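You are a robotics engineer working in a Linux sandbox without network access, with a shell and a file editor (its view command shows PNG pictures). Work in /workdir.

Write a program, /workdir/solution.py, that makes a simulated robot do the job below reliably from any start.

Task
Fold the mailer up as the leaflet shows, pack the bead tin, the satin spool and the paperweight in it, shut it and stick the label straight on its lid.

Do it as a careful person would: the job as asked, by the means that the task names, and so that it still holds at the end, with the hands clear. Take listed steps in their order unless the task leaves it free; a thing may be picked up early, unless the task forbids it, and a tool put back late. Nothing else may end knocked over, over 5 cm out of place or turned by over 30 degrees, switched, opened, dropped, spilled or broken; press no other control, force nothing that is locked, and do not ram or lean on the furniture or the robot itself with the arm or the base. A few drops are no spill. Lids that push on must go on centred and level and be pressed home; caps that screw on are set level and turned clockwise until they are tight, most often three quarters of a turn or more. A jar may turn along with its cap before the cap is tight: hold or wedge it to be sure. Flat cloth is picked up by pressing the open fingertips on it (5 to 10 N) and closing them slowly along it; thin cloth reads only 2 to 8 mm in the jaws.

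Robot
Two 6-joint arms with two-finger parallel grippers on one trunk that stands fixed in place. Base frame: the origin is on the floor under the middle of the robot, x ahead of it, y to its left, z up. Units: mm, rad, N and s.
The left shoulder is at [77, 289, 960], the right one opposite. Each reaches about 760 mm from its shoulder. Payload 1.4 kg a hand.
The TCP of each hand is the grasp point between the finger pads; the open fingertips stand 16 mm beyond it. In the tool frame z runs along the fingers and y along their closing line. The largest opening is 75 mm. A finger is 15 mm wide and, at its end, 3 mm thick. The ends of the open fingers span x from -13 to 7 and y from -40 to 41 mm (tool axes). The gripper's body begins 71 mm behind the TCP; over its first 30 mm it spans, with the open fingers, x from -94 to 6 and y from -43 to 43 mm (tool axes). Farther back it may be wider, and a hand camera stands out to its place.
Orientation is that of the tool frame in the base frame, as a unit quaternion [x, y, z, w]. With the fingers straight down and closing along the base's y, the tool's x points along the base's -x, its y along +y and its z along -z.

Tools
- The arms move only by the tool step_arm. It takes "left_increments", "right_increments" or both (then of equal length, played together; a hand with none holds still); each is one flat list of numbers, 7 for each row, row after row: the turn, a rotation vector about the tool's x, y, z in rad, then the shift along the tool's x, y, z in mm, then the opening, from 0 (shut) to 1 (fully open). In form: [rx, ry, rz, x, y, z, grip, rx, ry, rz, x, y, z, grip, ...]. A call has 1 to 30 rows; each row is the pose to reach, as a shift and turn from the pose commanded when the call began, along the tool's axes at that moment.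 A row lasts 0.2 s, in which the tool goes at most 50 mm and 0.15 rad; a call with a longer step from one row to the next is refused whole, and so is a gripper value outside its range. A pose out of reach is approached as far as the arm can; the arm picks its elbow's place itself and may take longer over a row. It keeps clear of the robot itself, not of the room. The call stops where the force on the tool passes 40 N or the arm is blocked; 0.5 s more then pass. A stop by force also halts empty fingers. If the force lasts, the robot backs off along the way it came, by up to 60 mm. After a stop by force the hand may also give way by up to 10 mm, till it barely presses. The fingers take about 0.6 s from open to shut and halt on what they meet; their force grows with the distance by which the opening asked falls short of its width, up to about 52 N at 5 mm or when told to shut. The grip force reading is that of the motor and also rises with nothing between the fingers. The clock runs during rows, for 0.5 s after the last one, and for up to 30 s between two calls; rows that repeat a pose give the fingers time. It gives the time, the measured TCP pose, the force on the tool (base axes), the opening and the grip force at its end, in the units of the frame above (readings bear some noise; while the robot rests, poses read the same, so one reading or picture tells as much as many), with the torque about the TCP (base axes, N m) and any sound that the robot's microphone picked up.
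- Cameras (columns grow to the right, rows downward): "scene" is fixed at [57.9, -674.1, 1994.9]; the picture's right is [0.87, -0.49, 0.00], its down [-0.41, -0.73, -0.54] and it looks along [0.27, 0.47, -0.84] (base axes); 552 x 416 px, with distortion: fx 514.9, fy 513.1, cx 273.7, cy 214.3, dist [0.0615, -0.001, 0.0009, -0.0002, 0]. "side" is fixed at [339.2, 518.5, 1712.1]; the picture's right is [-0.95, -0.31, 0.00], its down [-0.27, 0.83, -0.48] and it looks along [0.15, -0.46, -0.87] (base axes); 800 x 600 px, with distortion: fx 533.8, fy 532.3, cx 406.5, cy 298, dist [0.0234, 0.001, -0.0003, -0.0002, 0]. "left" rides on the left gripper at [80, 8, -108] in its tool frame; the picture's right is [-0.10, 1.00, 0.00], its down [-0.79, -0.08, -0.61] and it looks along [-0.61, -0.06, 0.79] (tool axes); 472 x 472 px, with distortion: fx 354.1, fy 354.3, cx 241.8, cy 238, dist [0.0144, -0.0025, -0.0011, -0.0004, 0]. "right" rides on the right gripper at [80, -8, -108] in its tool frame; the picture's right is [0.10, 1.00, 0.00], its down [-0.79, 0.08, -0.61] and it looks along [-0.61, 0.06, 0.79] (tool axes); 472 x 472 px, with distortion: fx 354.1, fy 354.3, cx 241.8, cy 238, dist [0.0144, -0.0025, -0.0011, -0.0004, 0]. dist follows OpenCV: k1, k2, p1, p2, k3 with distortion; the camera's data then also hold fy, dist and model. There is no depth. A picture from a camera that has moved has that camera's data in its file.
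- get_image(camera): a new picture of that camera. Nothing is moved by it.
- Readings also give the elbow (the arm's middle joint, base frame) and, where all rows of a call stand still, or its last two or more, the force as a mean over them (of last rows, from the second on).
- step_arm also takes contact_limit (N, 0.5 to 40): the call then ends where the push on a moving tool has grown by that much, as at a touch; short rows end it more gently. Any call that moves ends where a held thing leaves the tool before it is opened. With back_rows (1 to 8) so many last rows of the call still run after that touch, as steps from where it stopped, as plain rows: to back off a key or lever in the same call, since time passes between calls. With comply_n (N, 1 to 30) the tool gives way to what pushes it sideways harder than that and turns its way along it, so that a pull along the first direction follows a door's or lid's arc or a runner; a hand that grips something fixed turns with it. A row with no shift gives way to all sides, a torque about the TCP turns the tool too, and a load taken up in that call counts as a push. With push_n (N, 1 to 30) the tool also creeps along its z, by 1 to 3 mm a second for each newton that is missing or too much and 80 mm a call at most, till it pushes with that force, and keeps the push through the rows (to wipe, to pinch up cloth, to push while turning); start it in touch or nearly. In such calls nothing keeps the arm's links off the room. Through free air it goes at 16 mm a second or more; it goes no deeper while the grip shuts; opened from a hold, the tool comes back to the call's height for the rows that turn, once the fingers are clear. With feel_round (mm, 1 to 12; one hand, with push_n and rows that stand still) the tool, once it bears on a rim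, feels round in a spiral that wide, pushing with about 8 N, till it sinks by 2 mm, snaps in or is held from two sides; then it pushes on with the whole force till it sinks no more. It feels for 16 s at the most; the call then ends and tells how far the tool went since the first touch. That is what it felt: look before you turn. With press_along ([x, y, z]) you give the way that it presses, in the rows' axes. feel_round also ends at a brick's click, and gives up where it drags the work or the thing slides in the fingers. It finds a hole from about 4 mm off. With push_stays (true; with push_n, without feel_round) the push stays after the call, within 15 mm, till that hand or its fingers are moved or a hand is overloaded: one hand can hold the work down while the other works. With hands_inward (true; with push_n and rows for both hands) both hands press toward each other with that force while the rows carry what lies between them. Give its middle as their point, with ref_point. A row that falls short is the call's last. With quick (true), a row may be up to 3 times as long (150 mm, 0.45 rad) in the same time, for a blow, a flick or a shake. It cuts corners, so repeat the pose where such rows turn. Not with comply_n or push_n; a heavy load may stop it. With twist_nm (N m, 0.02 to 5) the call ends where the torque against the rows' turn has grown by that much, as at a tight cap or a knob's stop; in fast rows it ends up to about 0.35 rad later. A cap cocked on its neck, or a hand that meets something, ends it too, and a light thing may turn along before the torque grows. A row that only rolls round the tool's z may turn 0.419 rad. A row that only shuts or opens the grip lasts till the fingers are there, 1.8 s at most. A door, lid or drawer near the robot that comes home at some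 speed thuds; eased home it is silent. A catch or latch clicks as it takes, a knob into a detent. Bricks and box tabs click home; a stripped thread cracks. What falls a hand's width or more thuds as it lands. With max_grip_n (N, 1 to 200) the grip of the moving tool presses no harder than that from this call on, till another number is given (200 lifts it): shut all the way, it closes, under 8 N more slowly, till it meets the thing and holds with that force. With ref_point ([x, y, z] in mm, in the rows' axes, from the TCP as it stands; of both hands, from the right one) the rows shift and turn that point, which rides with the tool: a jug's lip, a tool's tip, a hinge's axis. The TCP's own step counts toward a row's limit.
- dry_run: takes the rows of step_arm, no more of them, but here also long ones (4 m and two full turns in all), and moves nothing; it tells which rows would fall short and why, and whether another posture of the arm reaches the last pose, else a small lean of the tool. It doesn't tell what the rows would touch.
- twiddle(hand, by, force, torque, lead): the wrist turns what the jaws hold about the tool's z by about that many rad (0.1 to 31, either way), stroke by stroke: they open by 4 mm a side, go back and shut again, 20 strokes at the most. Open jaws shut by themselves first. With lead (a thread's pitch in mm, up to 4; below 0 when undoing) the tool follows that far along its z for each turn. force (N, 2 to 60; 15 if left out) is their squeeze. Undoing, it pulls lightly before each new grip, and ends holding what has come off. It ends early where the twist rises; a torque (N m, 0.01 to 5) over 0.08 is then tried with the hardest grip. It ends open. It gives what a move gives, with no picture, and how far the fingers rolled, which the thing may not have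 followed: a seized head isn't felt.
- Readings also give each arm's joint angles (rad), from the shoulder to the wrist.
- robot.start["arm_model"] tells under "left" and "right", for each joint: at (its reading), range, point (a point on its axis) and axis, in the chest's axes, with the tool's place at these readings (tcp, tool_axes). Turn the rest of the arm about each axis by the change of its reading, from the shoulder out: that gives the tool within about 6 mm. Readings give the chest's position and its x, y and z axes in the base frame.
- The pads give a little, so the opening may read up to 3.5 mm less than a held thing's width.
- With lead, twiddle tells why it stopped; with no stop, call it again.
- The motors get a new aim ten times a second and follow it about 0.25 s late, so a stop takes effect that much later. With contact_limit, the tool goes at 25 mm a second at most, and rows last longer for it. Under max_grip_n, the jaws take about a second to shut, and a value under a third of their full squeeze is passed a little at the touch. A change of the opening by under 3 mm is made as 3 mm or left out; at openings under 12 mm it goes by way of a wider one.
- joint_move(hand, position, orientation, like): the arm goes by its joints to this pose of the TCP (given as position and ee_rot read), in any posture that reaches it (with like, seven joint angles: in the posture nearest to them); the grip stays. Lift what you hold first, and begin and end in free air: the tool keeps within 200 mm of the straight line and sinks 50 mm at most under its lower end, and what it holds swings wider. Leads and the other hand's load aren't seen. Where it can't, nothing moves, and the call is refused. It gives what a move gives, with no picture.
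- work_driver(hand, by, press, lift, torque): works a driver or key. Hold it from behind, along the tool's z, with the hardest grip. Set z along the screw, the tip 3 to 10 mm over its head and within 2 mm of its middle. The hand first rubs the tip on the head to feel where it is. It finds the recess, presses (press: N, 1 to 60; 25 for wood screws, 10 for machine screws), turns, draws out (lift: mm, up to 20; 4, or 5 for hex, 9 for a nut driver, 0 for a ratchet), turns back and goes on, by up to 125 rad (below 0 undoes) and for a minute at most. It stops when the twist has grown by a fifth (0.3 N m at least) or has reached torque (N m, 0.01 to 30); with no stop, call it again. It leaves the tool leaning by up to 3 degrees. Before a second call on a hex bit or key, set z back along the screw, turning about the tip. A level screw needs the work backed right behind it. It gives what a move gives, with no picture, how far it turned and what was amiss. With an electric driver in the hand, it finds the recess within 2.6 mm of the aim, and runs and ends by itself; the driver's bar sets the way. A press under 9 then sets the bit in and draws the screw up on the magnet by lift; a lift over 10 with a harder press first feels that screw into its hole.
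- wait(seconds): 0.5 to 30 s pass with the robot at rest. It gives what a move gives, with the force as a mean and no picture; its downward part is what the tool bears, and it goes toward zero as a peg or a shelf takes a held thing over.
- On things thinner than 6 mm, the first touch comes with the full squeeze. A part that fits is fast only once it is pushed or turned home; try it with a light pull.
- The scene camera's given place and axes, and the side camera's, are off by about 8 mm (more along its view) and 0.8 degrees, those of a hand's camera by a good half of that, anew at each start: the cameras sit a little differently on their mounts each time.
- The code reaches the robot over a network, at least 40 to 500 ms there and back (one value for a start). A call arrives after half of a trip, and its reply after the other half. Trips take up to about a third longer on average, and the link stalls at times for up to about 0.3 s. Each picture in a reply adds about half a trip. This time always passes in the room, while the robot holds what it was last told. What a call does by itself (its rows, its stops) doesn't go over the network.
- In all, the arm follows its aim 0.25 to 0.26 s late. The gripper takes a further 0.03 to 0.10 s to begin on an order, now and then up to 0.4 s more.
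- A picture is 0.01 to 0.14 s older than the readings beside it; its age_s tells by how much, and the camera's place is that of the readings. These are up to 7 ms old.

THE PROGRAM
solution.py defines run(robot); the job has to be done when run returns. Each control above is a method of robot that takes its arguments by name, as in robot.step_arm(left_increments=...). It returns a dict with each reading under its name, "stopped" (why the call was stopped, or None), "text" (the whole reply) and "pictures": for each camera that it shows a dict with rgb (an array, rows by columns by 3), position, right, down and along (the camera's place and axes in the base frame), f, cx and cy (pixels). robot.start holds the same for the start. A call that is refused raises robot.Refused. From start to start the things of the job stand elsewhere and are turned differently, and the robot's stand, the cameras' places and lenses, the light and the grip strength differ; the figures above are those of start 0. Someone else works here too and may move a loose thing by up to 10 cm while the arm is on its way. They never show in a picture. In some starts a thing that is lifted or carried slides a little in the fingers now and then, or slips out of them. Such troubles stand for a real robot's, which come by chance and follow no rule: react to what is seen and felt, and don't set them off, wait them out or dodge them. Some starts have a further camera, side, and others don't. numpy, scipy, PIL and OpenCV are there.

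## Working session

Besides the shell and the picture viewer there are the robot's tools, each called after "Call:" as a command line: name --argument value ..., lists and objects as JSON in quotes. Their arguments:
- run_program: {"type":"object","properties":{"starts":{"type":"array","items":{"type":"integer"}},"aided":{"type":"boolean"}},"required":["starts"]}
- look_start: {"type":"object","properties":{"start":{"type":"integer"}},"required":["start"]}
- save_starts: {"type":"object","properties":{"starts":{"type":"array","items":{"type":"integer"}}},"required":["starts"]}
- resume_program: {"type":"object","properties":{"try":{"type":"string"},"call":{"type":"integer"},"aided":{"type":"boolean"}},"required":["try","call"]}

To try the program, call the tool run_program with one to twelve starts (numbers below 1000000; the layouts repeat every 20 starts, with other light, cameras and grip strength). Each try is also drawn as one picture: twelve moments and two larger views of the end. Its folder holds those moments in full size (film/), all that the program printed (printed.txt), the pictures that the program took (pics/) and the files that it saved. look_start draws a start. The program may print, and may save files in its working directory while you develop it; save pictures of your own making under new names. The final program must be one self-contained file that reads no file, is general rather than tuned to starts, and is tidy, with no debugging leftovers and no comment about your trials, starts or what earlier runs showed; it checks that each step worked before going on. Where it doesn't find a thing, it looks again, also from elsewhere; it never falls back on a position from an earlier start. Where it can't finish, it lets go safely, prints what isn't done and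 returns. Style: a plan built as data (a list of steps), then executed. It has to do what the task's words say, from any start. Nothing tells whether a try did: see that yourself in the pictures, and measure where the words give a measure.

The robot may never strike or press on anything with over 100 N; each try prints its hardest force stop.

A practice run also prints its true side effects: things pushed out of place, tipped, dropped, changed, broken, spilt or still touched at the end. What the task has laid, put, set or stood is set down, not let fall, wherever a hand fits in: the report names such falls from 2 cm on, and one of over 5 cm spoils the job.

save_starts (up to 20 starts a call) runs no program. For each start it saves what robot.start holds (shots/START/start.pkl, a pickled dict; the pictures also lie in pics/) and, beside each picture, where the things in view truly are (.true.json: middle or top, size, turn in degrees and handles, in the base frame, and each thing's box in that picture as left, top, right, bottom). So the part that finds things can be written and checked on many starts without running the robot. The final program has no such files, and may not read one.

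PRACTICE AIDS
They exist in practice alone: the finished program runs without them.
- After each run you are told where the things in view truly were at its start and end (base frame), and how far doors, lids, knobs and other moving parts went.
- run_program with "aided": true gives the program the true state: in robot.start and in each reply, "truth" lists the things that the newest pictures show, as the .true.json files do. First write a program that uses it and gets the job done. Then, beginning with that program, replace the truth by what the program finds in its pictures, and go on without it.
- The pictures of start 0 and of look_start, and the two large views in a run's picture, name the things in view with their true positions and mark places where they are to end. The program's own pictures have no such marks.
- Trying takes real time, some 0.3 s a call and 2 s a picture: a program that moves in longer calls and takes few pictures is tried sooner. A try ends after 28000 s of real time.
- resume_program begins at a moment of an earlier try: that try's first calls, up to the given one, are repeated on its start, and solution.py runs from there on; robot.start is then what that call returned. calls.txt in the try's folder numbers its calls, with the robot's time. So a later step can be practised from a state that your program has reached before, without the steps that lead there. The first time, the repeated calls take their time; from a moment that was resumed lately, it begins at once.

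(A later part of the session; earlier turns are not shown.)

```bash
cd /workdir && awk '/def lift_keys/,/def around/' runs/096_start48/solution.py; awk '/def crease_keys/,/def roll_keys/' runs/096_start48/solution.py; cat dev/e4.py; cat dev/help.py; cat build.sh sum.sh
```

```text
    def lift_keys(self, name, along, length, R, peak):
        """Catch a flat panel's far edge with a fingertip, lift it till it takes a set, and let it down again."""
        key, lift = partial(self.catch_key, name, along, length, R), strength(name) / length
        keys = [key(0, 5, 30), key(0, 5, 5), key(0, 5), key(0, 5, 0, 0, 4), key(0, 0, 0, 11, 4), key(0, 0, 0, 11, 4)]
        for a in np.arange(0, peak + 1, 7):
            keys.append(key(a, 0, 0, np.interp(a, (0, 7, 30, 60), (9, 8, 5.5, 2.5)), 0, lift * min(1, a / 14)))
            keys[-1].holds, keys[-1].brisk, keys[-1].peak = a == 21, 21 < a < peak - 7, a == peak
        rest = rest_after(peak)
        return keys + [key(a, 0, 0, 2) for a in np.linspace(peak, rest, 4)[1:]] + [key(rest), key(rest, 7)]

    def around(self, keys, away):

def hold_test(j, side, kind, lean, opening, S, along=0):
    s, arm = SIDES[side], getattr(j, side)
    R = turn(Y, lean) @ hand(-90 * s if kind == 'pad' else 180 if kind == 'tab2' else 0)
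    corner = vec(0, opening / 2 * np.sign(R[0, 1]), 0) if kind == 'pad' else vec(-6 if kind == 'tab2' else 6, 0, 0)
    pts = np.vstack([finger_edges(opening, f)[0] for f in (-1, 1)])
    h0 = -((pts - corner) @ R.T)[:, 2].min()
    crease = j.crease(side + ' wall top', along)
    def key(a, out=0, up=0, S=0, down=0, L=0, op=opening):
        radial = vec(cosd(a), 0, sind(a)); edge = np.interp(a, (0, 35), (68, 70.5)) * radial + vec(out, 0, up - CARD / 2 + h0)
        return Key(crease * Pose(edge - R @ corner, R), op, Press(crease.R @ (L * np.cross(radial, Y) - S * radial - down * Z), corner), {side + ' wall top': a})
    tab = kind.startswith('tab'); o = 8 if tab else 5
    keys = [key(0, o, 30), key(0, o, 5), key(0, o), key(0, o, 0, 0, 4)]
    if tab: keys += [key(0, 0, 0, 4, 3)] * 3
    else: keys += [key(0, 0, 0, 11, 4)] * 2
    up = [key(a, 0, 0, S if tab else np.interp(a, (0, 7, 25), (9, 8, S)), 0, 2 * a / 35, 0 if tab else opening) for a in (0, 7, 14, 20, 25)]
    room = j.rate(arm, keys + up, [side + ' inner wall'])
    if room[0] < 2: LOG('TEST', kind, lean, 'no room', room); return
    j.travel(arm, keys[0].pose, opening)
    extra = ''
    if tab:
        j.follow(arm, keys[1:]); j.press_on(arm, 0.0, *[arm.goal] * 6, max_grip_n=15); extra = f'op {arm.opening} sq {arm.squeeze}'
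        j.follow(arm, up, step=8)
    else: j.follow(arm, keys[1:] + up, step=8)
    out = []
    for n in range(6):
        e = arm.pose.p - arm.goal.p; out.append(f'{np.linalg.norm(e):.0f}')
        T = j.robot.truth
        if np.linalg.norm(e) > 11 and not tab: break
        j.read(j.robot.wait(seconds=1))
    if tab: j.picture('scene'); extra += f' then op {arm.opening} ' + hinges(j)
    LOG('TEST', kind, lean, opening, 'S', S, 'held', n, out, extra)
    op = 0 if tab else opening
    j.follow(arm, [key(10, 0, 0, 1, op=op), key(3, op=op)], step=8)
    j.press_on(arm, opening, *[arm.goal] * 3, max_grip_n=200)
    j.follow(arm, [key(3, 8), key(3, 8, 30)], step=10)

def experiment(j):
    global JOB
    JOB = j; j.stage = 0; j.tries = Counter(j.tries)
    j.work([PLAN[0]])
    side = 'right'; work = j.crease_keys(side, 0)
    pin = j.best_pin(j.left, j.flap_spots(), 16, work)[1]; j.pin(j.left, pin, 16)
    for S in (4.3, 8):
        for kind, lean, opening in (('pad', 17, 24), ('pad', 10, 24), ('pad', 6, 55), ('pad', 3.5, 70), ('side', -3, 16), ('side', 2, 16)):
            try: hold_test(j, side, kind, lean, opening, S)
            except Failed as e: LOG('TEST fail', kind, e); j.regain(j.right)
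    for kind, lean in (('tab', -3), ('tab2', 3)):
        try: hold_test(j, side, kind, lean, 34, 1, 28.2)
        except Failed as e: LOG('TEST fail', kind, e); j.regain(j.right)
    j.unpin(j.left, pin); j.leave(j.right); j.leave(j.left)
    print('END')


import pickle, os, base64, zlib, traceback
np.set_printoptions(precision=1, suppress=True, linewidth=200)
RESUME = None
PARTS = 3
T0, CAP = __import__('time').time(), 62
def LOG(*a):
    if a[0] == '##' and __import__('time').time() - T0 > 60 * CAP: raise Unfinished('time cap')
    print(*a, file=open('log.txt', 'a'))
class Proxy:
    def __init__(s, r, n=0):
        s.r, s.n, s.start, s.Refused = r, n, r.start, r.Refused; s.mark = 0; s.truth = {}; s.fresh = set(); s.note(r.start); s.npic = 0
    def note(s, r):
        if 'truth' in r:
            s.fresh = {t['name'] for t in r['truth']}
            for t in r['truth']: s.truth[t['name']] = dict(t, seen=s.n)
    def __getattr__(s, k):
        def f(*a, **kw):
            r = getattr(s.r, k)(*a, **kw); s.n += 1; s.note(r)
            if k == 'get_image': s.lastpic = r
            if 'text' in r:
                odd = [l for l in r['text'].split('\n') if l and not l.startswith(('t:', 'left_', 'right_', 'chest', 'left joints', 'right joints', 'taken', 'stops so far'))]
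                if odd or r.get('stopped'): LOG('   call', s.n, odd, r.get('stopped'))
            return r
        return f
def _plain(o):
    if isinstance(o, Pose): return ('__pose', o.p, o.R)
    if isinstance(o, Camera): return None
    if isinstance(o, Slab): return ('__slab', _plain(vars(o)))
    if isinstance(o, dict): return {k: _plain(v) for k, v in o.items() if not isinstance(k, Arm)}
    if isinstance(o, list): return [_plain(v) for v in o]
    return o
def _rich(o):
    if isinstance(o, tuple) and len(o) == 2 and isinstance(o[0], str) and o[0] == '__slab':
        b = Slab.__new__(Slab); vars(b).update(_rich(o[1])); return b
    if isinstance(o, tuple) and len(o) == 3 and isinstance(o[0], str) and o[0] == '__pose': return Pose(o[1], o[2])
    if isinstance(o, dict): return {k: _rich(v) for k, v in o.items()}
    if isinstance(o, list): return [_rich(v) for v in o]
    return o
def state(j):
    return dict(n=j.robot.n, job=_plain({k: v for k, v in vars(j).items() if k not in ('robot', 'reply', 'left', 'right', 'arms')}), arms=[_plain(vars(a)) for a in j.arms])
def ckpt(j, name):
    pickle.dump(state(j), open(f'ck_{name}.pkl', 'wb')); LOG('== ckpt', name, 'call', j.robot.n, 't', j.reply['t'])
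def load_state(j, S):
    j.arms = []
    for d in S['arms']:
        a = Arm.__new__(Arm); a.wrench = np.zeros(6); a.load = 0.0; vars(a).update(_rich(d)); a.limits[2, 0] = .3; j.arms.append(a)
    j.angles = dict.fromkeys(PANELS, 0.0); j.things = {}; j.down = 0; j.clicks = 0
    j.left, j.right = j.arms; vars(j).update(_rich(S['job']))
def begin(robot):
    if RESUME is None:
        j = Job(Proxy(robot)); j.resumed = False; return j
    S = pickle.loads(zlib.decompress(base64.b64decode(RESUME)))
    j = Job.__new__(Job); j.robot = Proxy(robot, S['n']); load_state(j, S); j.resumed = True
    j.reply = robot.start if 't' in robot.start else {'t': 0}
    return j
SHORT = {'left': 'L', 'right': 'R', 'front': 'f', 'back': 'b', 'wall': 'w', 'ear': 'e', 'outer': 'o', 'inner': 'i', 'top': 't', 'lid': 'lid', 'wing': 'wg'}
def hinges(j):
    T = j.robot.truth
    if 'mailer' not in T: return ''
    m = T['mailer']
    return "M%.0f,%.0f,%.0f" % tuple(m['centre']) + f" {m['yaw']+90:.0f} t{m['tilt']} " + ' '.join(''.join(SHORT.get(w, w) for w in n.split()[1:]) + f"={t['now']:.1f}" for n, t in T.items() if 'now' in t and n in j.robot.fresh and changed(n, t['now']))
_was = {}
def changed(n, v):
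    if abs(v - _was.get(n, 0)) < .9: return False
    _was[n] = v; return True
def show(j, tag, *arms):
    if tag == 'off': j.robot.mark = j.robot.n
    s = ''
    for a in arms:
        B = j.box.inv(); s += f" {a.name[0]} at{B(a.pose.p)} err{B.R @ (a.pose.p - a.goal.p)} felt{B.R @ a.felt} op{a.opening}"
    LOG(f'{j.robot.n} {tag}{s} | {hinges(j)}'.replace('[ ', '[').replace('  ', ' '))
def snap(j, tag, *names):
    out = []
    for n in names or ('side',):
        c = j.picture(n); im = c.rgb
        if n in j.fixed:
            u, v = c.at(j.fixed[n]).project(j.box((30, 0, 50))); r = c.focal[0] * 260 / np.linalg.norm(j.fixed[n].p - j.box.p); k = 236 / r
            im = cv2.warpAffine(im, np.array([[k, 0, 236 - k * u], [0, k, 236 - k * v]]), (472, 472), flags=cv2.INTER_CUBIC)
        cv2.imwrite(f's{j.robot.n:03d}_{tag}_{n}.png', im[..., ::-1]); out.append(c)
    LOG(f'{j.robot.n} snap {tag} | {hinges(j)}')
    return out
def run(robot):
    j = begin(robot)
    try:
        experiment(j)
    except Exception:
        LOG(traceback.format_exc()[-900:]); print('EXC')
def tru(j, name):
    return j.robot.truth['mailer ' + name]['now']
def sync(j):
    """box pose from the truth (the model's frame is off the true one by a fixed pose)"""
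    m = j.robot.truth['mailer']; T = flat(*m['centre'][:2], m['yaw'] + 90)
    if not hasattr(j, 'off'): j.off = j.box * T.inv()
    j.box = j.off * T
    for n, t in j.robot.truth.items():
        if 'now' in t and t['seen'] >= j.robot.mark: j.angles[n[7:].replace(' flap', '').replace('lid tuck','tuck')] = t['now']
def slide_to(j, x, y, yaw):
    for _ in range(3):
        sync(j); T = j.off * flat(x, y, yaw); D = j.box.inv() * T
        if np.linalg.norm(D.p) < 12 and abs(D.yaw) < 4: break
        j.slide(T)
        if MOCK: break
    sync(j)
MOCK = False
LAYOUTS = [([473, 375, -3], [479, -275, -8]), ([316, 414, -6], [378, -198, 14]), ([380, 499, 4], [388, -188, 157]), ([433, 442, -23], [382, -226, 15]), ([407, 473, -7], [390, -173, 14]), ([422, 376, -17], [450, -258, 9]), ([467, 346, -11], [420, -302, 3]), ([371, 490, 2], [297, -200, -4]), ([314, 480, -26], [359, -187, -12]), ([464, 511, -30], [463, -103, 0]), ([373, 363, 13], [370, -294, 8]), ([374, 392, -7], [361, -253, 2]), ([413, 430, 10], [455, -244, 155]), ([498, 459, -29], [474, -177, 18]), ([408, 413, -17], [398, -209, 16]), ([474, 324, 5], [427, -343, 0]), ([389, 331, 23], [328, -302, 4]), ([381, 425, 34], [303, -222, -16]), ([432, 378, -24], [430, -289, 3]), ([338, 528, -5], [374, -119, 7])]
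def true_things(j, n):
    f, b = LAYOUTS[n % 20]; off = getattr(j, 'off', Pose())
    j.things = dict(feeder=block(off * flat(*f), 62, 62, 76), board=block(off * flat(*b), 130, 60, 28))
def pname(n): return n[7:].replace(' flap', '')
def sync(j):
    m = j.robot.truth['mailer']; T = flat(*m['centre'][:2], m['yaw'] + 90)
    if not hasattr(j, 'off'): j.off = j.box * T.inv()
    j.box = j.off * T
    seen = {pname(n): t for n, t in j.robot.truth.items() if 'now' in t and t['seen'] >= j.robot.mark}
    for n, t in seen.items(): j.angles[n] = t['now']
    def up(n): return [] if n == 'floor' else [n] + up(PANELS[n][0])
    miss = sorted({p for n in seen for p in up(n)} - set(seen))
    if miss:
        def f(v):
            P = panel_poses(T, {**j.angles, **dict(zip(miss, v))}); out = [(v - [j.angles[k] for k in miss]) * .05]
            for n, t in seen.items():
                o = np.array(PANELS[n][3]); out.append(P[n]((*(o.min(0) + o.max(0)) / 2, 1.1)) - t['centre'])
            return np.concatenate(out)
        j.angles.update(zip(miss, least_squares(f, [j.angles[k] for k in miss], loss='soft_l1').x))
    LOG('  state', ' '.join(''.join(SHORT.get(w, w) for w in n.split()) + f"={a:.0f}" + '?' * (n not in seen) for n, a in j.angles.items() if abs(a) > 3))
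def S(j,tag,ck=False,**mock):
    snap(j,tag); sync(j)
    if MOCK: j.angles.update({k.replace('_',' '):v for k,v in mock.items()})
    if ck: ckpt(j,tag)
DEEP=False
def adopt(j, n):
    j.robot.n = n
    if not MOCK: j.read(j.robot.start)
    for a in j.arms:
        if not MOCK: a.sent, a.aim, a.grip = a.tcp, a.q.copy(), a.opening / 75
        a.wrench = np.zeros(6)

def true_items(j):
    T = j.robot.truth
    if MOCK: T = {t['name']: t for t in __import__('json').load(open('/workdir/shots/14/pics/000_scene.true.json'))['things']}
    j.items = {n: j.off * flat(*T[n]['centre'][:2], T[n]['yaw'], T[n]['foot_top_z'][1]) for n in ('bead tin', 'satin spool', 'paperweight', 'label') if n in T}
def items_in_box(j):
    T = j.robot.truth
    if not MOCK: LOG('  items', [(n, j.box.inv()(j.off(T[n]['centre'])), T[n]['yaw'], T[n]['tilt']) for n in ('bead tin', 'satin spool', 'paperweight', 'label') if n in j.robot.fresh])
def zoom(j, tag, at, r=110, *names):
    for n in names or ('side',):
        c = j.picture(n); u, v = c.at(j.fixed[n]).project(at); k = 236 / (c.focal[0] * r / np.linalg.norm(j.fixed[n].p - at))
        cv2.imwrite(f's{j.robot.n:03d}_{tag}_{n}.png', cv2.warpAffine(c.rgb, np.array([[k, 0, 236 - k * u], [0, k, 236 - k * v]]), (472, 472), flags=cv2.INTER_CUBIC)[..., ::-1])
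    label_state(j, tag)
def label_state(j, tag):
    if not MOCK and 'label' in j.robot.fresh:
        t = j.robot.truth['label']; LOG('  label', tag, {k: v for k, v in t.items() if k not in ('name', 'box', 'seen')}, 'in box', j.box.inv()(j.off(t['centre'])), round(t['yaw'] + 90 + j.off.yaw - j.box.yaw, 1))
def look(j, arm, target, d, pitch, yaw):
    R = hand(yaw) @ turn(Y, pitch); M = arm.true_mount()
    j.travel(arm, Pose(np.array(target, float) - R @ (M.p + d * M.R[:, 2]), R), 75); j.settle()

# ---- final-architecture helpers
JOB = None
PARTS = 4
def solid_error(name, pose):
    T = JOB.robot.truth if JOB else {}
    if name not in T or not hasattr(JOB, 'off'): return ''
    t = T[name]; P = JOB.off.inv() * pose
    return 'err', P.p[:2] - t['centre'][:2], round(wrap(P.yaw - t['yaw'], 90), 1)
def true_state(j):
    k = copy.copy(j); k.angles = dict(j.angles); sync(k); j.off = k.off
    return k.box, k.angles
TRUST = False
SEE = getattr(Job, 'estimate', None)
def nm(n): return ''.join(SHORT.get(w, w) for w in n.split())
def dev_estimate(j, cameras):
    aided = 'mailer' in j.robot.truth
    j.looks = getattr(j, 'looks', 0) + 1
    D = dict(prior=state(j), cams=[(n, j.robot.n - len(cameras) + 1 + i, c.pose.p, c.pose.R) for i, (n, c) in enumerate(zip(('left', 'right', *j.fixed), cameras))])
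    if aided:
        mark = j.robot.n - len(cameras) + 1; m = j.robot.truth['mailer']; box = j.off * flat(*m['centre'][:2], m['yaw'] + 90)
        T = {pname(n): t['now'] for n, t in j.robot.truth.items() if 'now' in t and t['seen'] >= mark}
        D.update(box=(box.p, box.R), angles={**j.angles, **T}, truth=j.robot.truth, mark=mark)
    if not MOCK:
        pickle.dump(D, open(f'look_{j.looks:02d}.pkl', 'wb')); SEE(j, cameras)
    else: mock_effects(j)
    LOG('  state', ' '.join(f"{nm(n)}={a:.0f}" for n, a in j.angles.items() if abs(a) > 3))
    if aided:
        d = box.inv() * j.box; odd = [f"{nm(n)}!{a:.0f}" for n, a in T.items() if abs(j.angles[n] - a) > (3.5 if n in ('front wall', 'back wall') else 7) and not ('top' in n or 'inner' in n)]
        for s in SIDES:
            a, b = T.get(s + ' wall top'), T.get(s + ' inner wall')
            if a is not None and b is not None and (abs(a + b - j.rolled(s)) > 12 or a + b > 150 and a < 78): odd.append(f"{nm(s)}roll!{a:.0f}+{b:.0f}")
        if np.linalg.norm(d.p[:2]) > 4 or abs(d.yaw) > 2: odd.append(f"box!{d.p[0]:.0f},{d.p[1]:.0f},{d.yaw:.0f}")
        if m['tilt'] > 3: odd.append(f"tilt{m['tilt']}")
        if odd: LOG('  seen', *odd)
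    LOG(f'  look {j.looks} call {j.robot.n} box', j.box.p[:2], round(j.box.yaw), 'cpu', round(__import__('time').process_time()), __import__('time').strftime('%M:%S'))
    st = j.stirred; j.stirred = set(); pickle.dump(state(j), open(f'ck_{j.looks}.pkl', 'wb')); j.stirred = st
Job.estimate = dev_estimate
def mock_effects(j):
    A = j.angles
    for n in A: A[n] = np.float64(A[n]) + (.01 if n != 'floor' else 0)
    for n in j.stirred - {'floor'}:
        if n in ('front wall', 'back wall') and A[n] > 80: A[n] = 90
        if 'ear' in n and A[n] < 60 and j.stirred & {'front wall', 'back wall'}: A[n] = 0
        if 'ear' in n and A[n] > 60: A[n] = 86
    for w, e in (('back', -24), ('front', -12)):
        for s in SIDES:
            if w + ' wall' in j.stirred and A[w + ' wall'] > 80 and A[f'{s} {w} ear'] < 20: A[f'{s} {w} ear'] = e
    if 'lid' in j.stirred and A['lid'] < 80: A['lid'] = 0
_find_blank = Job.find_blank
def dev_find_blank(j):
    out = _find_blank(j)
    if 'mailer' in j.robot.truth:
        m = j.robot.truth['mailer']; j.off = j.box * flat(*m['centre'][:2], m['yaw'] + 90).inv(); LOG(' off', j.off(m['centre']) - m['centre'], round(j.off.yaw, 1))
    return out
Job.find_blank = dev_find_blank
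def zoom(j, tag, at, r=110, *names):
    if MOCK: return
    for n in names or [list(j.fixed)[-1]]:
        c = j.view(n); u, v = c.project(at); k = 236 / (c.focal[0] * r / np.linalg.norm(c.pose.p - at))
        cv2.imwrite(f's{j.robot.n:03d}_{tag}_{n}.png', cv2.warpAffine(c.rgb, np.array([[k, 0, 236 - k * u], [0, k, 236 - k * v]]), (472, 472), flags=cv2.INTER_CUBIC)[..., ::-1])
    label_state(j, tag)
ZOOM = False
def whole(j, until=None):
    global JOB
    JOB = j
    j.stage = getattr(j, 'stage', 0); j.tries = Counter(j.tries)
    if j.resumed: j.cameras = j.views()
    for j.stage in range(j.stage, len(PLAN)):
        if PLAN[j.stage].name == until: break
        try: j.work([PLAN[j.stage]])
        except (Unfinished, Failed) as e:
            LOG('STOP', e); print('STOP', e); j.let_go(); return
    LOG('END cpu', round(__import__('time').process_time())); print('END', sum(j.tries.values()), 'tries', j.reply['t'])
#!/bin/bash
# build.sh exp.py [run checkpoint] : library + dev helpers + experiment
cd /workdir; cat src/[0-8]*.py dev/help.py "$1" > solution.py
if [ -n "$2" ]; then python3 - "$2" "$3" >> solution.py <<'P'
import sys,pickle,base64,zlib,glob
f=glob.glob(f'runs/{sys.argv[1]}*/ck_{sys.argv[2]}.pkl');assert len(f)==1,f
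b=open(f[0],'rb').read();print('\nRESUME =',repr(base64.b64encode(zlib.compress(b))))
print('resume',f[0].split('/')[1],'call',pickle.loads(b)['n'],file=sys.stderr)
P
fi
python3 -m py_compile solution.py
#!/bin/bash
# sum.sh run : one line a step
cd /workdir; for d in $(ls -d runs/$1* 2>/dev/null || echo $1); do echo "== $d"; python3 - $d <<'P'
import sys,re
out=[];cur=None
for l in open(sys.argv[1]+'/log.txt'):
    l=l.rstrip()
    if l.startswith('##'):
        cur=[re.sub(r' call ','@',l[3:]).replace('the ','').replace('fold in ','').replace(' 0@','@'),[], '']; out.append(cur); prev=globals().get('st',{})
    elif cur is None: continue
    elif l.startswith('  option'): cur[1].append('c'+l.split()[-1].split('.')[0])
    elif l.startswith(' shift'): cur[1].append(l.split()[-2][:2].upper())
    elif 'heard' in l: cur[1].append('<'+l.split('heard:')[1].split("'")[0].strip()[:30]+'>')
    elif l.startswith(('!!','STOP','   travel','END','Traceback','  seen')) or 'Error' in l: cur[1].append(re.sub(r' +',' ',l.strip()).replace('seen ','')[:110])
    elif l.startswith('  state'):
        st=dict((k,int(v.rstrip('?'))) for k,v in (w.split('=') for w in l.split()[1:]))
        cur[2]=' '.join(f'{k}={st.get(k,0)}' for k in {**prev,**st} if abs(st.get(k,0)-prev.get(k,0))>2)
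print('; '.join(f"{a} {' '.join(b)} > {c}" for a,b,c in out[int(__import__('os').environ.get('F',1)):]))
P
done
```

```bash
cd /workdir && cat src/20_arm.py src/40_job.py
```

```text
# ---------------------------------------------------------------- arms

TIP = vec(0, 0, 16)                 # the fingertips, from the TCP
PAD = vec(0, 0, -11)                # where the pads bear, from the fingertips
OPENING = 75.0
PINS = 60.0, 32.0                   # the openings of a hand that holds the mailer down
STICTION = vec(2, 6, 4, 4, 4, 4) / 1000       # how far each joint stays behind its aim
STIFFNESS = vec(75, 75, 72, 15.5, 11, 10) * 1000    # of the motors, in N mm a rad
FLEX = vec(2, 0.8, 2.2, 5, 9, 10) / 1e6             # of the links, which the readings don't show, in rad a N mm
BACKLASH = vec(2, 1, 0, 0, 0.3, 0.3) / 1000   # how far each link stays behind its motor
# What is calibrated, as (expected value, spread): joint zeros; turn and shift of the camera's mount; turn and shift of
# the arm's foot; give of the joints under the arm's weight.
ARM_PRIOR = np.array([(0, .03)] * 3 + [(0, .07)] * 3 + [(0, .005)] * 3 + [(0, 3.5)] * 3 + [(0, .01), (-.015, .015), (0, .03)]
                     + [(0, 20)] * 3 + [(.006, .005), (.025, .012), (.13, .05), (.22, .08)]).T


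class Press:
    """A force that the hand is to exert at a point given from the fingertips, in the hand's axes."""

    def __init__(self, force=(0, 0, 0), at=(0, 0, 0), torque=(0, 0, 0)):
        self.force, self.at, self.torque = np.array([force, at, torque], float)

    def wrench(self, pose):
        return np.r_[self.force, np.cross(pose.R @ self.at, self.force) + self.torque]


class Key:
    """One moment of a stroke: the fingertips' pose and opening, what they press with, the panels' angles then, and
    by how many degrees the touch is aslant to the way that the panel goes."""

    def __init__(self, pose, opening, press=Press(), angles=None, slant=0.0):
        self.pose, self.opening, self.press, self.angles, self.slant = pose, opening, press, angles, slant
        self.holds = False          # whether the fingertip must be found to hold an edge here
        self.loose = False          # whether the fingertips may pass here as they happen to
        self.pinch = False          # whether the fingers are to shut here
        self.firm = False           # whether the fingertips must have got here before they go on
        self.peak = False           # whether the stroke has done its work here

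    def shifted(self, d):
        return Key(self.pose.shifted(d), self.opening, angles=self.angles)

    def aimed(self, off):
        return Key(self.pose.shifted(off), self.opening, self.press, self.angles)

    def backed(self, distance):
        return self.shifted(-distance * self.pose.R[:, 2])


class Arm:
    """Kinematics of one arm, as its motors read them and as they truly are."""

    def __init__(self, start, name):
        model = start["arm_model"][name]
        chest = Pose(start["chest position"], np.array(start["chest axes"]).T)
        self.name, self.side = name, 1 if name == "left" else -1
        self.joints = [i for i, a in enumerate(model["axis"]) if np.any(a)]
        self.zero, self.limits = np.array(model["at"])[self.joints], np.array(model["range"])[self.joints]
        self.limits[2, 0] = max(self.limits[2, 0], 0.3)      # the elbow is never to be straight
        self.points = chest(model["point"])[self.joints]
        self.axes = unit(np.array(model["axis"])[self.joints] @ chest.R.T)
        self.cross = np.array([np.cross(np.eye(3), a) for a in self.axes])
        self.tool = chest * Pose(model["tcp"], Rotation.from_matrix(np.array(model["tool_axes"]).T).as_matrix())
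        self.mount = self.tool.inv() * Camera(start["pictures"][name]).pose
        self.errors = ARM_PRIOR[0].copy()
        self.q = self.zero.copy()           # as last read
        self.aim = self.zero.copy()         # where the joints should be
        self.sent = self.tool               # the pose last commanded
        self.drift = np.zeros(6)            # which way each joint last went, -1 to 1
        self.grip = 1.0
        self.astray = False                 # whether a stop has left the commanded pose in doubt
        self.load = 0.0                     # the radius of what the fingers carry
        self.wrench = np.zeros(6)           # the force and torque that the hand is told to exert

    def chain(self, q):
        """TCP place and axes, joint places and joint axes, for any array of joint readings."""
        R, t = np.eye(3), np.zeros(3)
        points, axes = np.empty(q.shape + (3,)), np.empty(q.shape + (3,))
        d = (q - self.zero)[..., None, None]
        turns = np.eye(3) + np.sin(d) * self.cross + (1 - np.cos(d)) * (self.cross @ self.cross)
        for j in range(6):
            points[..., j, :], axes[..., j, :] = R @ self.points[j] + t, R @ self.axes[j]
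            R = R @ turns[..., j, :, :]
            t = points[..., j, :] - R @ self.points[j]
        return R @ self.tool.p + t, R @ self.tool.R, points, axes

    def true_chain(self, q, drift=0.0, errors=None):
        """The same for the true arm, with the fingertips' place for the TCP's."""
        e = self.errors if errors is None else errors
        p, R, points, axes = self.chain(q)
        load = np.zeros(q.shape)
        for centre, last, mass in ((points[..., 2, :], 2, 1.5), (points[..., 3, :], 3, 1.2), (p - R @ vec(44, 0, 110), 5, 1)):
            arm = centre[..., None, :] - points[..., :last, :]
            load[..., :last] += mass * (arm[..., 0] * axes[..., :last, 1] - arm[..., 1] * axes[..., :last, 0]) / 1000
        p, R, points, axes = self.chain(q + e[:6] + load * np.r_[0, e[18:22], 0] - drift * BACKLASH)
        foot, about = exp_rot(e[12:15]), vec(380, 100, TABLE)
        shift = about - foot @ about + e[15:18]
        return (p + R @ TIP) @ foot.T + shift, foot @ R, points @ foot.T + shift, axes @ foot.T

    def true_mount(self, errors=None):
        """The camera, from the fingertips."""
        e = self.errors if errors is None else errors
        return Pose(self.mount.p + e[9:12] - TIP, exp_rot(e[6:9]) @ self.mount.R)

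    def torques(self, q, wrench):
        tip, _, points, axes = self.true_chain(q)
        return (np.cross(axes, tip[..., None, :] - points) * wrench[..., None, :3] + axes * wrench[..., None, 3:]).sum(axis=-1)

    def give(self, q, wrench):
        """How far the joints' aims must lead for the hand to exert this."""
        return self.torques(q, wrench) * (1 / STIFFNESS + FLEX)

    @property
    def pose(self):
        return Pose(*self.true_chain(self.q - FLEX * self.torques(self.q, self.wrench), self.drift)[:2])

    @property
    def felt(self):
        """The force that the fingertips exert, from how far the joints are behind their aims."""
        torques = (self.aim + self.give(self.aim, self.wrench) - self.q) * STIFFNESS
        levers = self.torques(self.q, np.eye(6)[:3]).T
        weights = 1 / (STICTION * STIFFNESS + 0.1 * np.abs(torques))
        return np.linalg.lstsq(levers * weights[:, None], torques * weights, rcond=None)[0]

    @property
    def goal(self):
        return Pose(*self.true_chain(self.aim)[:2])

    def solve(self, poses, q=None):
        """Joint readings that bring the fingertips to these poses, and how far each is from the joints' ends."""
        p, R = np.array([a.p for a in poses]), np.array([a.R for a in poses])
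        q = np.broadcast_to(self.aim if q is None else q, (len(poses), 6)).copy()
        size, busy = np.full(len(q), np.inf), np.arange(len(q))
        for _ in range(40):
            at, axes_at, points, axes = self.true_chain(q[busy])
            miss = np.c_[(p[busy] - at) / 200, log_rot(R[busy] @ axes_at.swapaxes(1, 2))]
            before, size[busy] = size[busy], np.linalg.norm(miss, axis=1)
            J = np.concatenate([np.cross(axes, at[:, None] - points) / 200, axes], axis=2)
            damping = (1e-4 + 0.05 * size[busy])[:, None, None] * np.eye(6)
            step = np.linalg.solve(J @ J.swapaxes(1, 2) + damping, J @ miss[..., None])[..., 0]
            q[busy] += step / np.maximum(1, np.abs(step).max(axis=1, keepdims=True) / 0.4)
            busy = busy[(size[busy] > 2e-4) & (size[busy] < 0.97 * before)]
            if not len(busy):
                break
        room = np.minimum(q - self.limits[:, 0], self.limits[:, 1] - q)
        return q, np.where(size < 2e-3, room.min(axis=1), -1.0)

    def posture(self, poses):
        """Solve from the arm's usual posture, turned towards each pose."""
        d = np.array([a.p for a in poses]) - self.points[0]
        q = np.tile(vec(0, 0.7, 1.4, 0.9, 1.57, 0), (len(poses), 1))
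        q[:, 0] = np.arctan2(d[:, 1], d[:, 0]) * self.axes[0, 2]
        return self.solve(poses, q)

    def nearest(self, pose, q):
        """Joint readings, off their ends, that bring the fingertips to a pose with the hand leaning as little as may be."""
        def miss(q):
            p, R = self.true_chain(q)[:2]
            return np.r_[p - pose.p, 40 * log_rot(pose.R @ R.T)]

        bounds = (self.limits + (0.04, -0.04)).T
        fit = least_squares(miss, np.clip(q, *bounds), bounds=bounds)
        if np.linalg.norm(fit.fun) > 10:
            raise Failed(f"the {self.name} hand cannot reach {pose.p.round()}")
        return fit.x

    def line(self, *stops, step=30.0, swing=7.0):
        """Rows along straight lines. A stop is a pose, or else an opening in mm or a Press for the poses after it."""
        poses, grips, wrenches, last, grip, wrench, press = [], [], [], self.goal, self.grip, self.wrench, None
        for stop in stops:
            if isinstance(stop, Press):
                press = stop
            elif not isinstance(stop, Pose):
                grip = min(1.0, stop / OPENING)
            else:
                after = wrench if press is None else press.wrench(stop)
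                angle = np.degrees(np.linalg.norm(log_rot(last.R.T @ stop.R)))
                n = int(np.ceil(max(np.linalg.norm(stop.p - last.p) / step, angle / swing, np.abs(after - wrench)[:3].max() / 4, 1e-3)))
                poses += [last.towards(stop, (i + 1) / n) for i in range(n)]
                grips += [grip] * n
                wrenches += list(np.linspace(wrench, after, n + 1)[1:])
                last, wrench = stop, after
        q, room = self.posture(poses)
        for i in np.nonzero(room < 0.04)[0]:
            q[i] = self.nearest(poses[i], q[i - 1] if i else self.aim)
        return list(zip(q, grips, wrenches))

    def sweep(self, pose, opening=None):
        """Rows that turn the joints evenly to a pose."""
        (q,), (room,) = self.posture([pose])
        return self.sweep_joints(q if room > 0.04 else self.nearest(pose, q), opening=opening)

    def sweep_joints(self, *stops, opening=None, pace=0.075):
        """Rows that turn the joints evenly through these readings, easing off and in. The opening changes on the way."""
        grip, path = self.grip if opening is None else min(1.0, opening / OPENING), np.array([self.aim, *stops])
        gone = np.r_[0, np.cumsum((np.abs(np.diff(path, axis=0)) * vec(1, 1, 1, 0.8, 0.8, 0.7)).max(axis=1) + 1e-6)]
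        t = np.linspace(0, 1, 4 + int(gone[-1] / pace))[1:]
        way = np.transpose([np.interp(t * t * (3 - 2 * t) * gone[-1], gone, j) for j in path.T])
        return [(q, grip if share > 0.45 else self.grip, np.zeros(6)) for q, share in zip(way, t)]

    def commands(self, rows):
        """The TCP poses to send for these rows: ahead of their aims by what the joints stick and give."""
        out, aim, drift, last = [], self.aim, self.drift, self.sent
        for q, grip, wrench in rows:
            drift = np.clip(drift + (q - aim) / 0.002, -1, 1)
            pose = Pose(*self.chain(np.clip(q + drift * STICTION + self.give(q, wrench), *(self.limits + (0.015, -0.015)).T))[:2])
            n = int(max(np.linalg.norm(pose.p - last.p) / 48, np.linalg.norm(log_rot(last.R.T @ pose.R)) / 0.145)) + 1
            out += [(last.towards(pose, (i + 1) / n), grip, q, drift, wrench) for i in range(n)]
            aim, last = q, pose
        return out


class Machine:
    """The robot: plays rows on both arms and keeps their state."""

    def __init__(self, robot):
        self.robot, self.reply, self.clicks = robot, robot.start, 0
        self.left, self.right = self.arms = [Arm(robot.start, name) for name in ("left", "right")]
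        self.read(robot.start)

    def read(self, reply):
        self.reply = reply
        for arm in self.arms:
            tcp = Pose(reply[arm.name + "_position"], Rotation.from_quat(reply[arm.name + "_ee_rot"]).as_matrix())
            arm.q = np.array(reply[arm.name + "_joint angles"])[arm.joints]
            p, R, points, axes = arm.chain(arm.q)
            J = np.c_[np.cross(axes, p - points) / 0.1, axes / 0.001].T
            miss = np.r_[(tcp.p - p) / 0.1, log_rot(tcp.R @ R.T) / 0.001]
            arm.q += np.linalg.solve(J.T @ J + np.eye(6) / 0.001 ** 2, J.T @ miss)
            arm.tcp, arm.opening, arm.squeeze = tcp, reply[arm.name + "_opening"], reply[arm.name + "_finger_force"]

    def play(self, rows, **options):
        """Play {arm: rows} together; the shorter list waits at its end."""
        plans = {arm: arm.commands(r) for arm, r in rows.items()}
        count = max(map(len, plans.values()))
        for first in range(0, count, 30):
            args = {}
            for arm, plan in plans.items():
                part = (plan + plan[-1:] * count)[first:min(count, first + 30)]
                steps = [(arm.sent.inv() * pose, grip) for pose, grip, *_ in part]
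                args[arm.name + "_increments"] = [float(v) for s, grip in steps for v in (*log_rot(s.R), *s.p, grip)]
                arm.sent, arm.grip, arm.aim, arm.drift, arm.wrench = part[-1]
            self.read(self.robot.step_arm(**args, **options))
            short = re.search(r"out of reach.*?row (\d+)", self.reply["text"])
            self.clicks += self.reply["text"].partition("heard:")[2].split("\n")[0].count("click")
            if self.reply["stopped"] or short:
                for arm in self.arms:
                    if self.reply["stopped"] and (arm in plans or arm.name in self.reply["stopped"]):
                        arm.sent, arm.aim, arm.wrench, arm.astray = arm.tcp, arm.q.copy(), np.zeros(6), True
                    elif arm in plans:
                        arm.sent, arm.grip, arm.aim, arm.drift, arm.wrench = plans[arm][np.clip(first + int(short[1]) - 2, 0, len(plans[arm]) - 1)]
                        arm.astray = True
                if "held thing left" in str(self.reply["stopped"]):
                    raise Slipped(self.reply["stopped"])
                raise Failed(f"the arm stopped short: {self.reply['stopped'] or 'out of reach'}")

    def move(self, arm, *stops, step=30.0, swing=7.0, **options):
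        self.play({arm: arm.line(*stops, step=step, swing=swing)}, **options)

    def press_on(self, arm, *stops, **options):
        """A move in which what the fingers touch may leave them."""
        with suppress(Slipped):
            self.move(arm, *stops, **options)

    def regain(self, arm):
        """After a stop, make sure of the pose that is commanded."""
        if arm.astray:
            pose = Pose(*arm.chain(np.clip(arm.q, *(arm.limits + (0.05, -0.05)).T))[:2])
            self.read(self.robot.joint_move(hand=arm.name, position=pose.p.tolist(), like=list(self.reply[arm.name + "_joint angles"]),
                                            orientation=Rotation.from_matrix(pose.R).as_quat().tolist()))
            arm.sent, arm.aim, arm.astray = pose, arm.q.copy(), False; LOG('  resync', arm.tcp.p - arm.sent.p)

    def settle(self):
        """Wait till the arms, in free air, have stopped swinging."""
        for arm in self.arms:
            with suppress(self.robot.Refused):
                self.regain(arm)
        for _ in range(5):
            before = np.array([arm.q for arm in self.arms])
            self.read(self.robot.wait(seconds=0.6))
            if np.abs(before - [arm.q for arm in self.arms]).max() < 0.0015:
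                break
        for arm in self.arms:
            if np.abs(arm.q - arm.aim).max() > 0.012: LOG('  off aim', arm.name, (arm.q - arm.aim) * 1000)

    def picture(self, name):
        return Camera(self.robot.get_image(camera=name)["pictures"][name])


# ---------------------------------------------------------------- the job

class Job(Machine):
    """What is known of the things, and the steps that are done to them."""

    def __init__(self, robot):
        super().__init__(robot)
        self.box = None             # the mailer's pose
        self.angles = dict.fromkeys(PANELS, 0.0)
        self.stirred = set()        # the panels that have been worked on since the last look
        self.edge = None            # the table's near edge
        self.things = {}            # what else stands on the table, as something to keep clear of
        self.items = {}             # the poses of the tops of the things to pack, and of the label
        self.fixed = {}             # the fixed cameras' true places
        self.cameras = []           # the pictures of the last look
        self.woods = {}             # how each camera shows the bare table
        self.rests = {}
        self.holder, self.down = None, 0    # the hand that pins the mailer, and how hard
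        self.done = set()           # what has been done that no look can tell
        self.tries = Counter()
```

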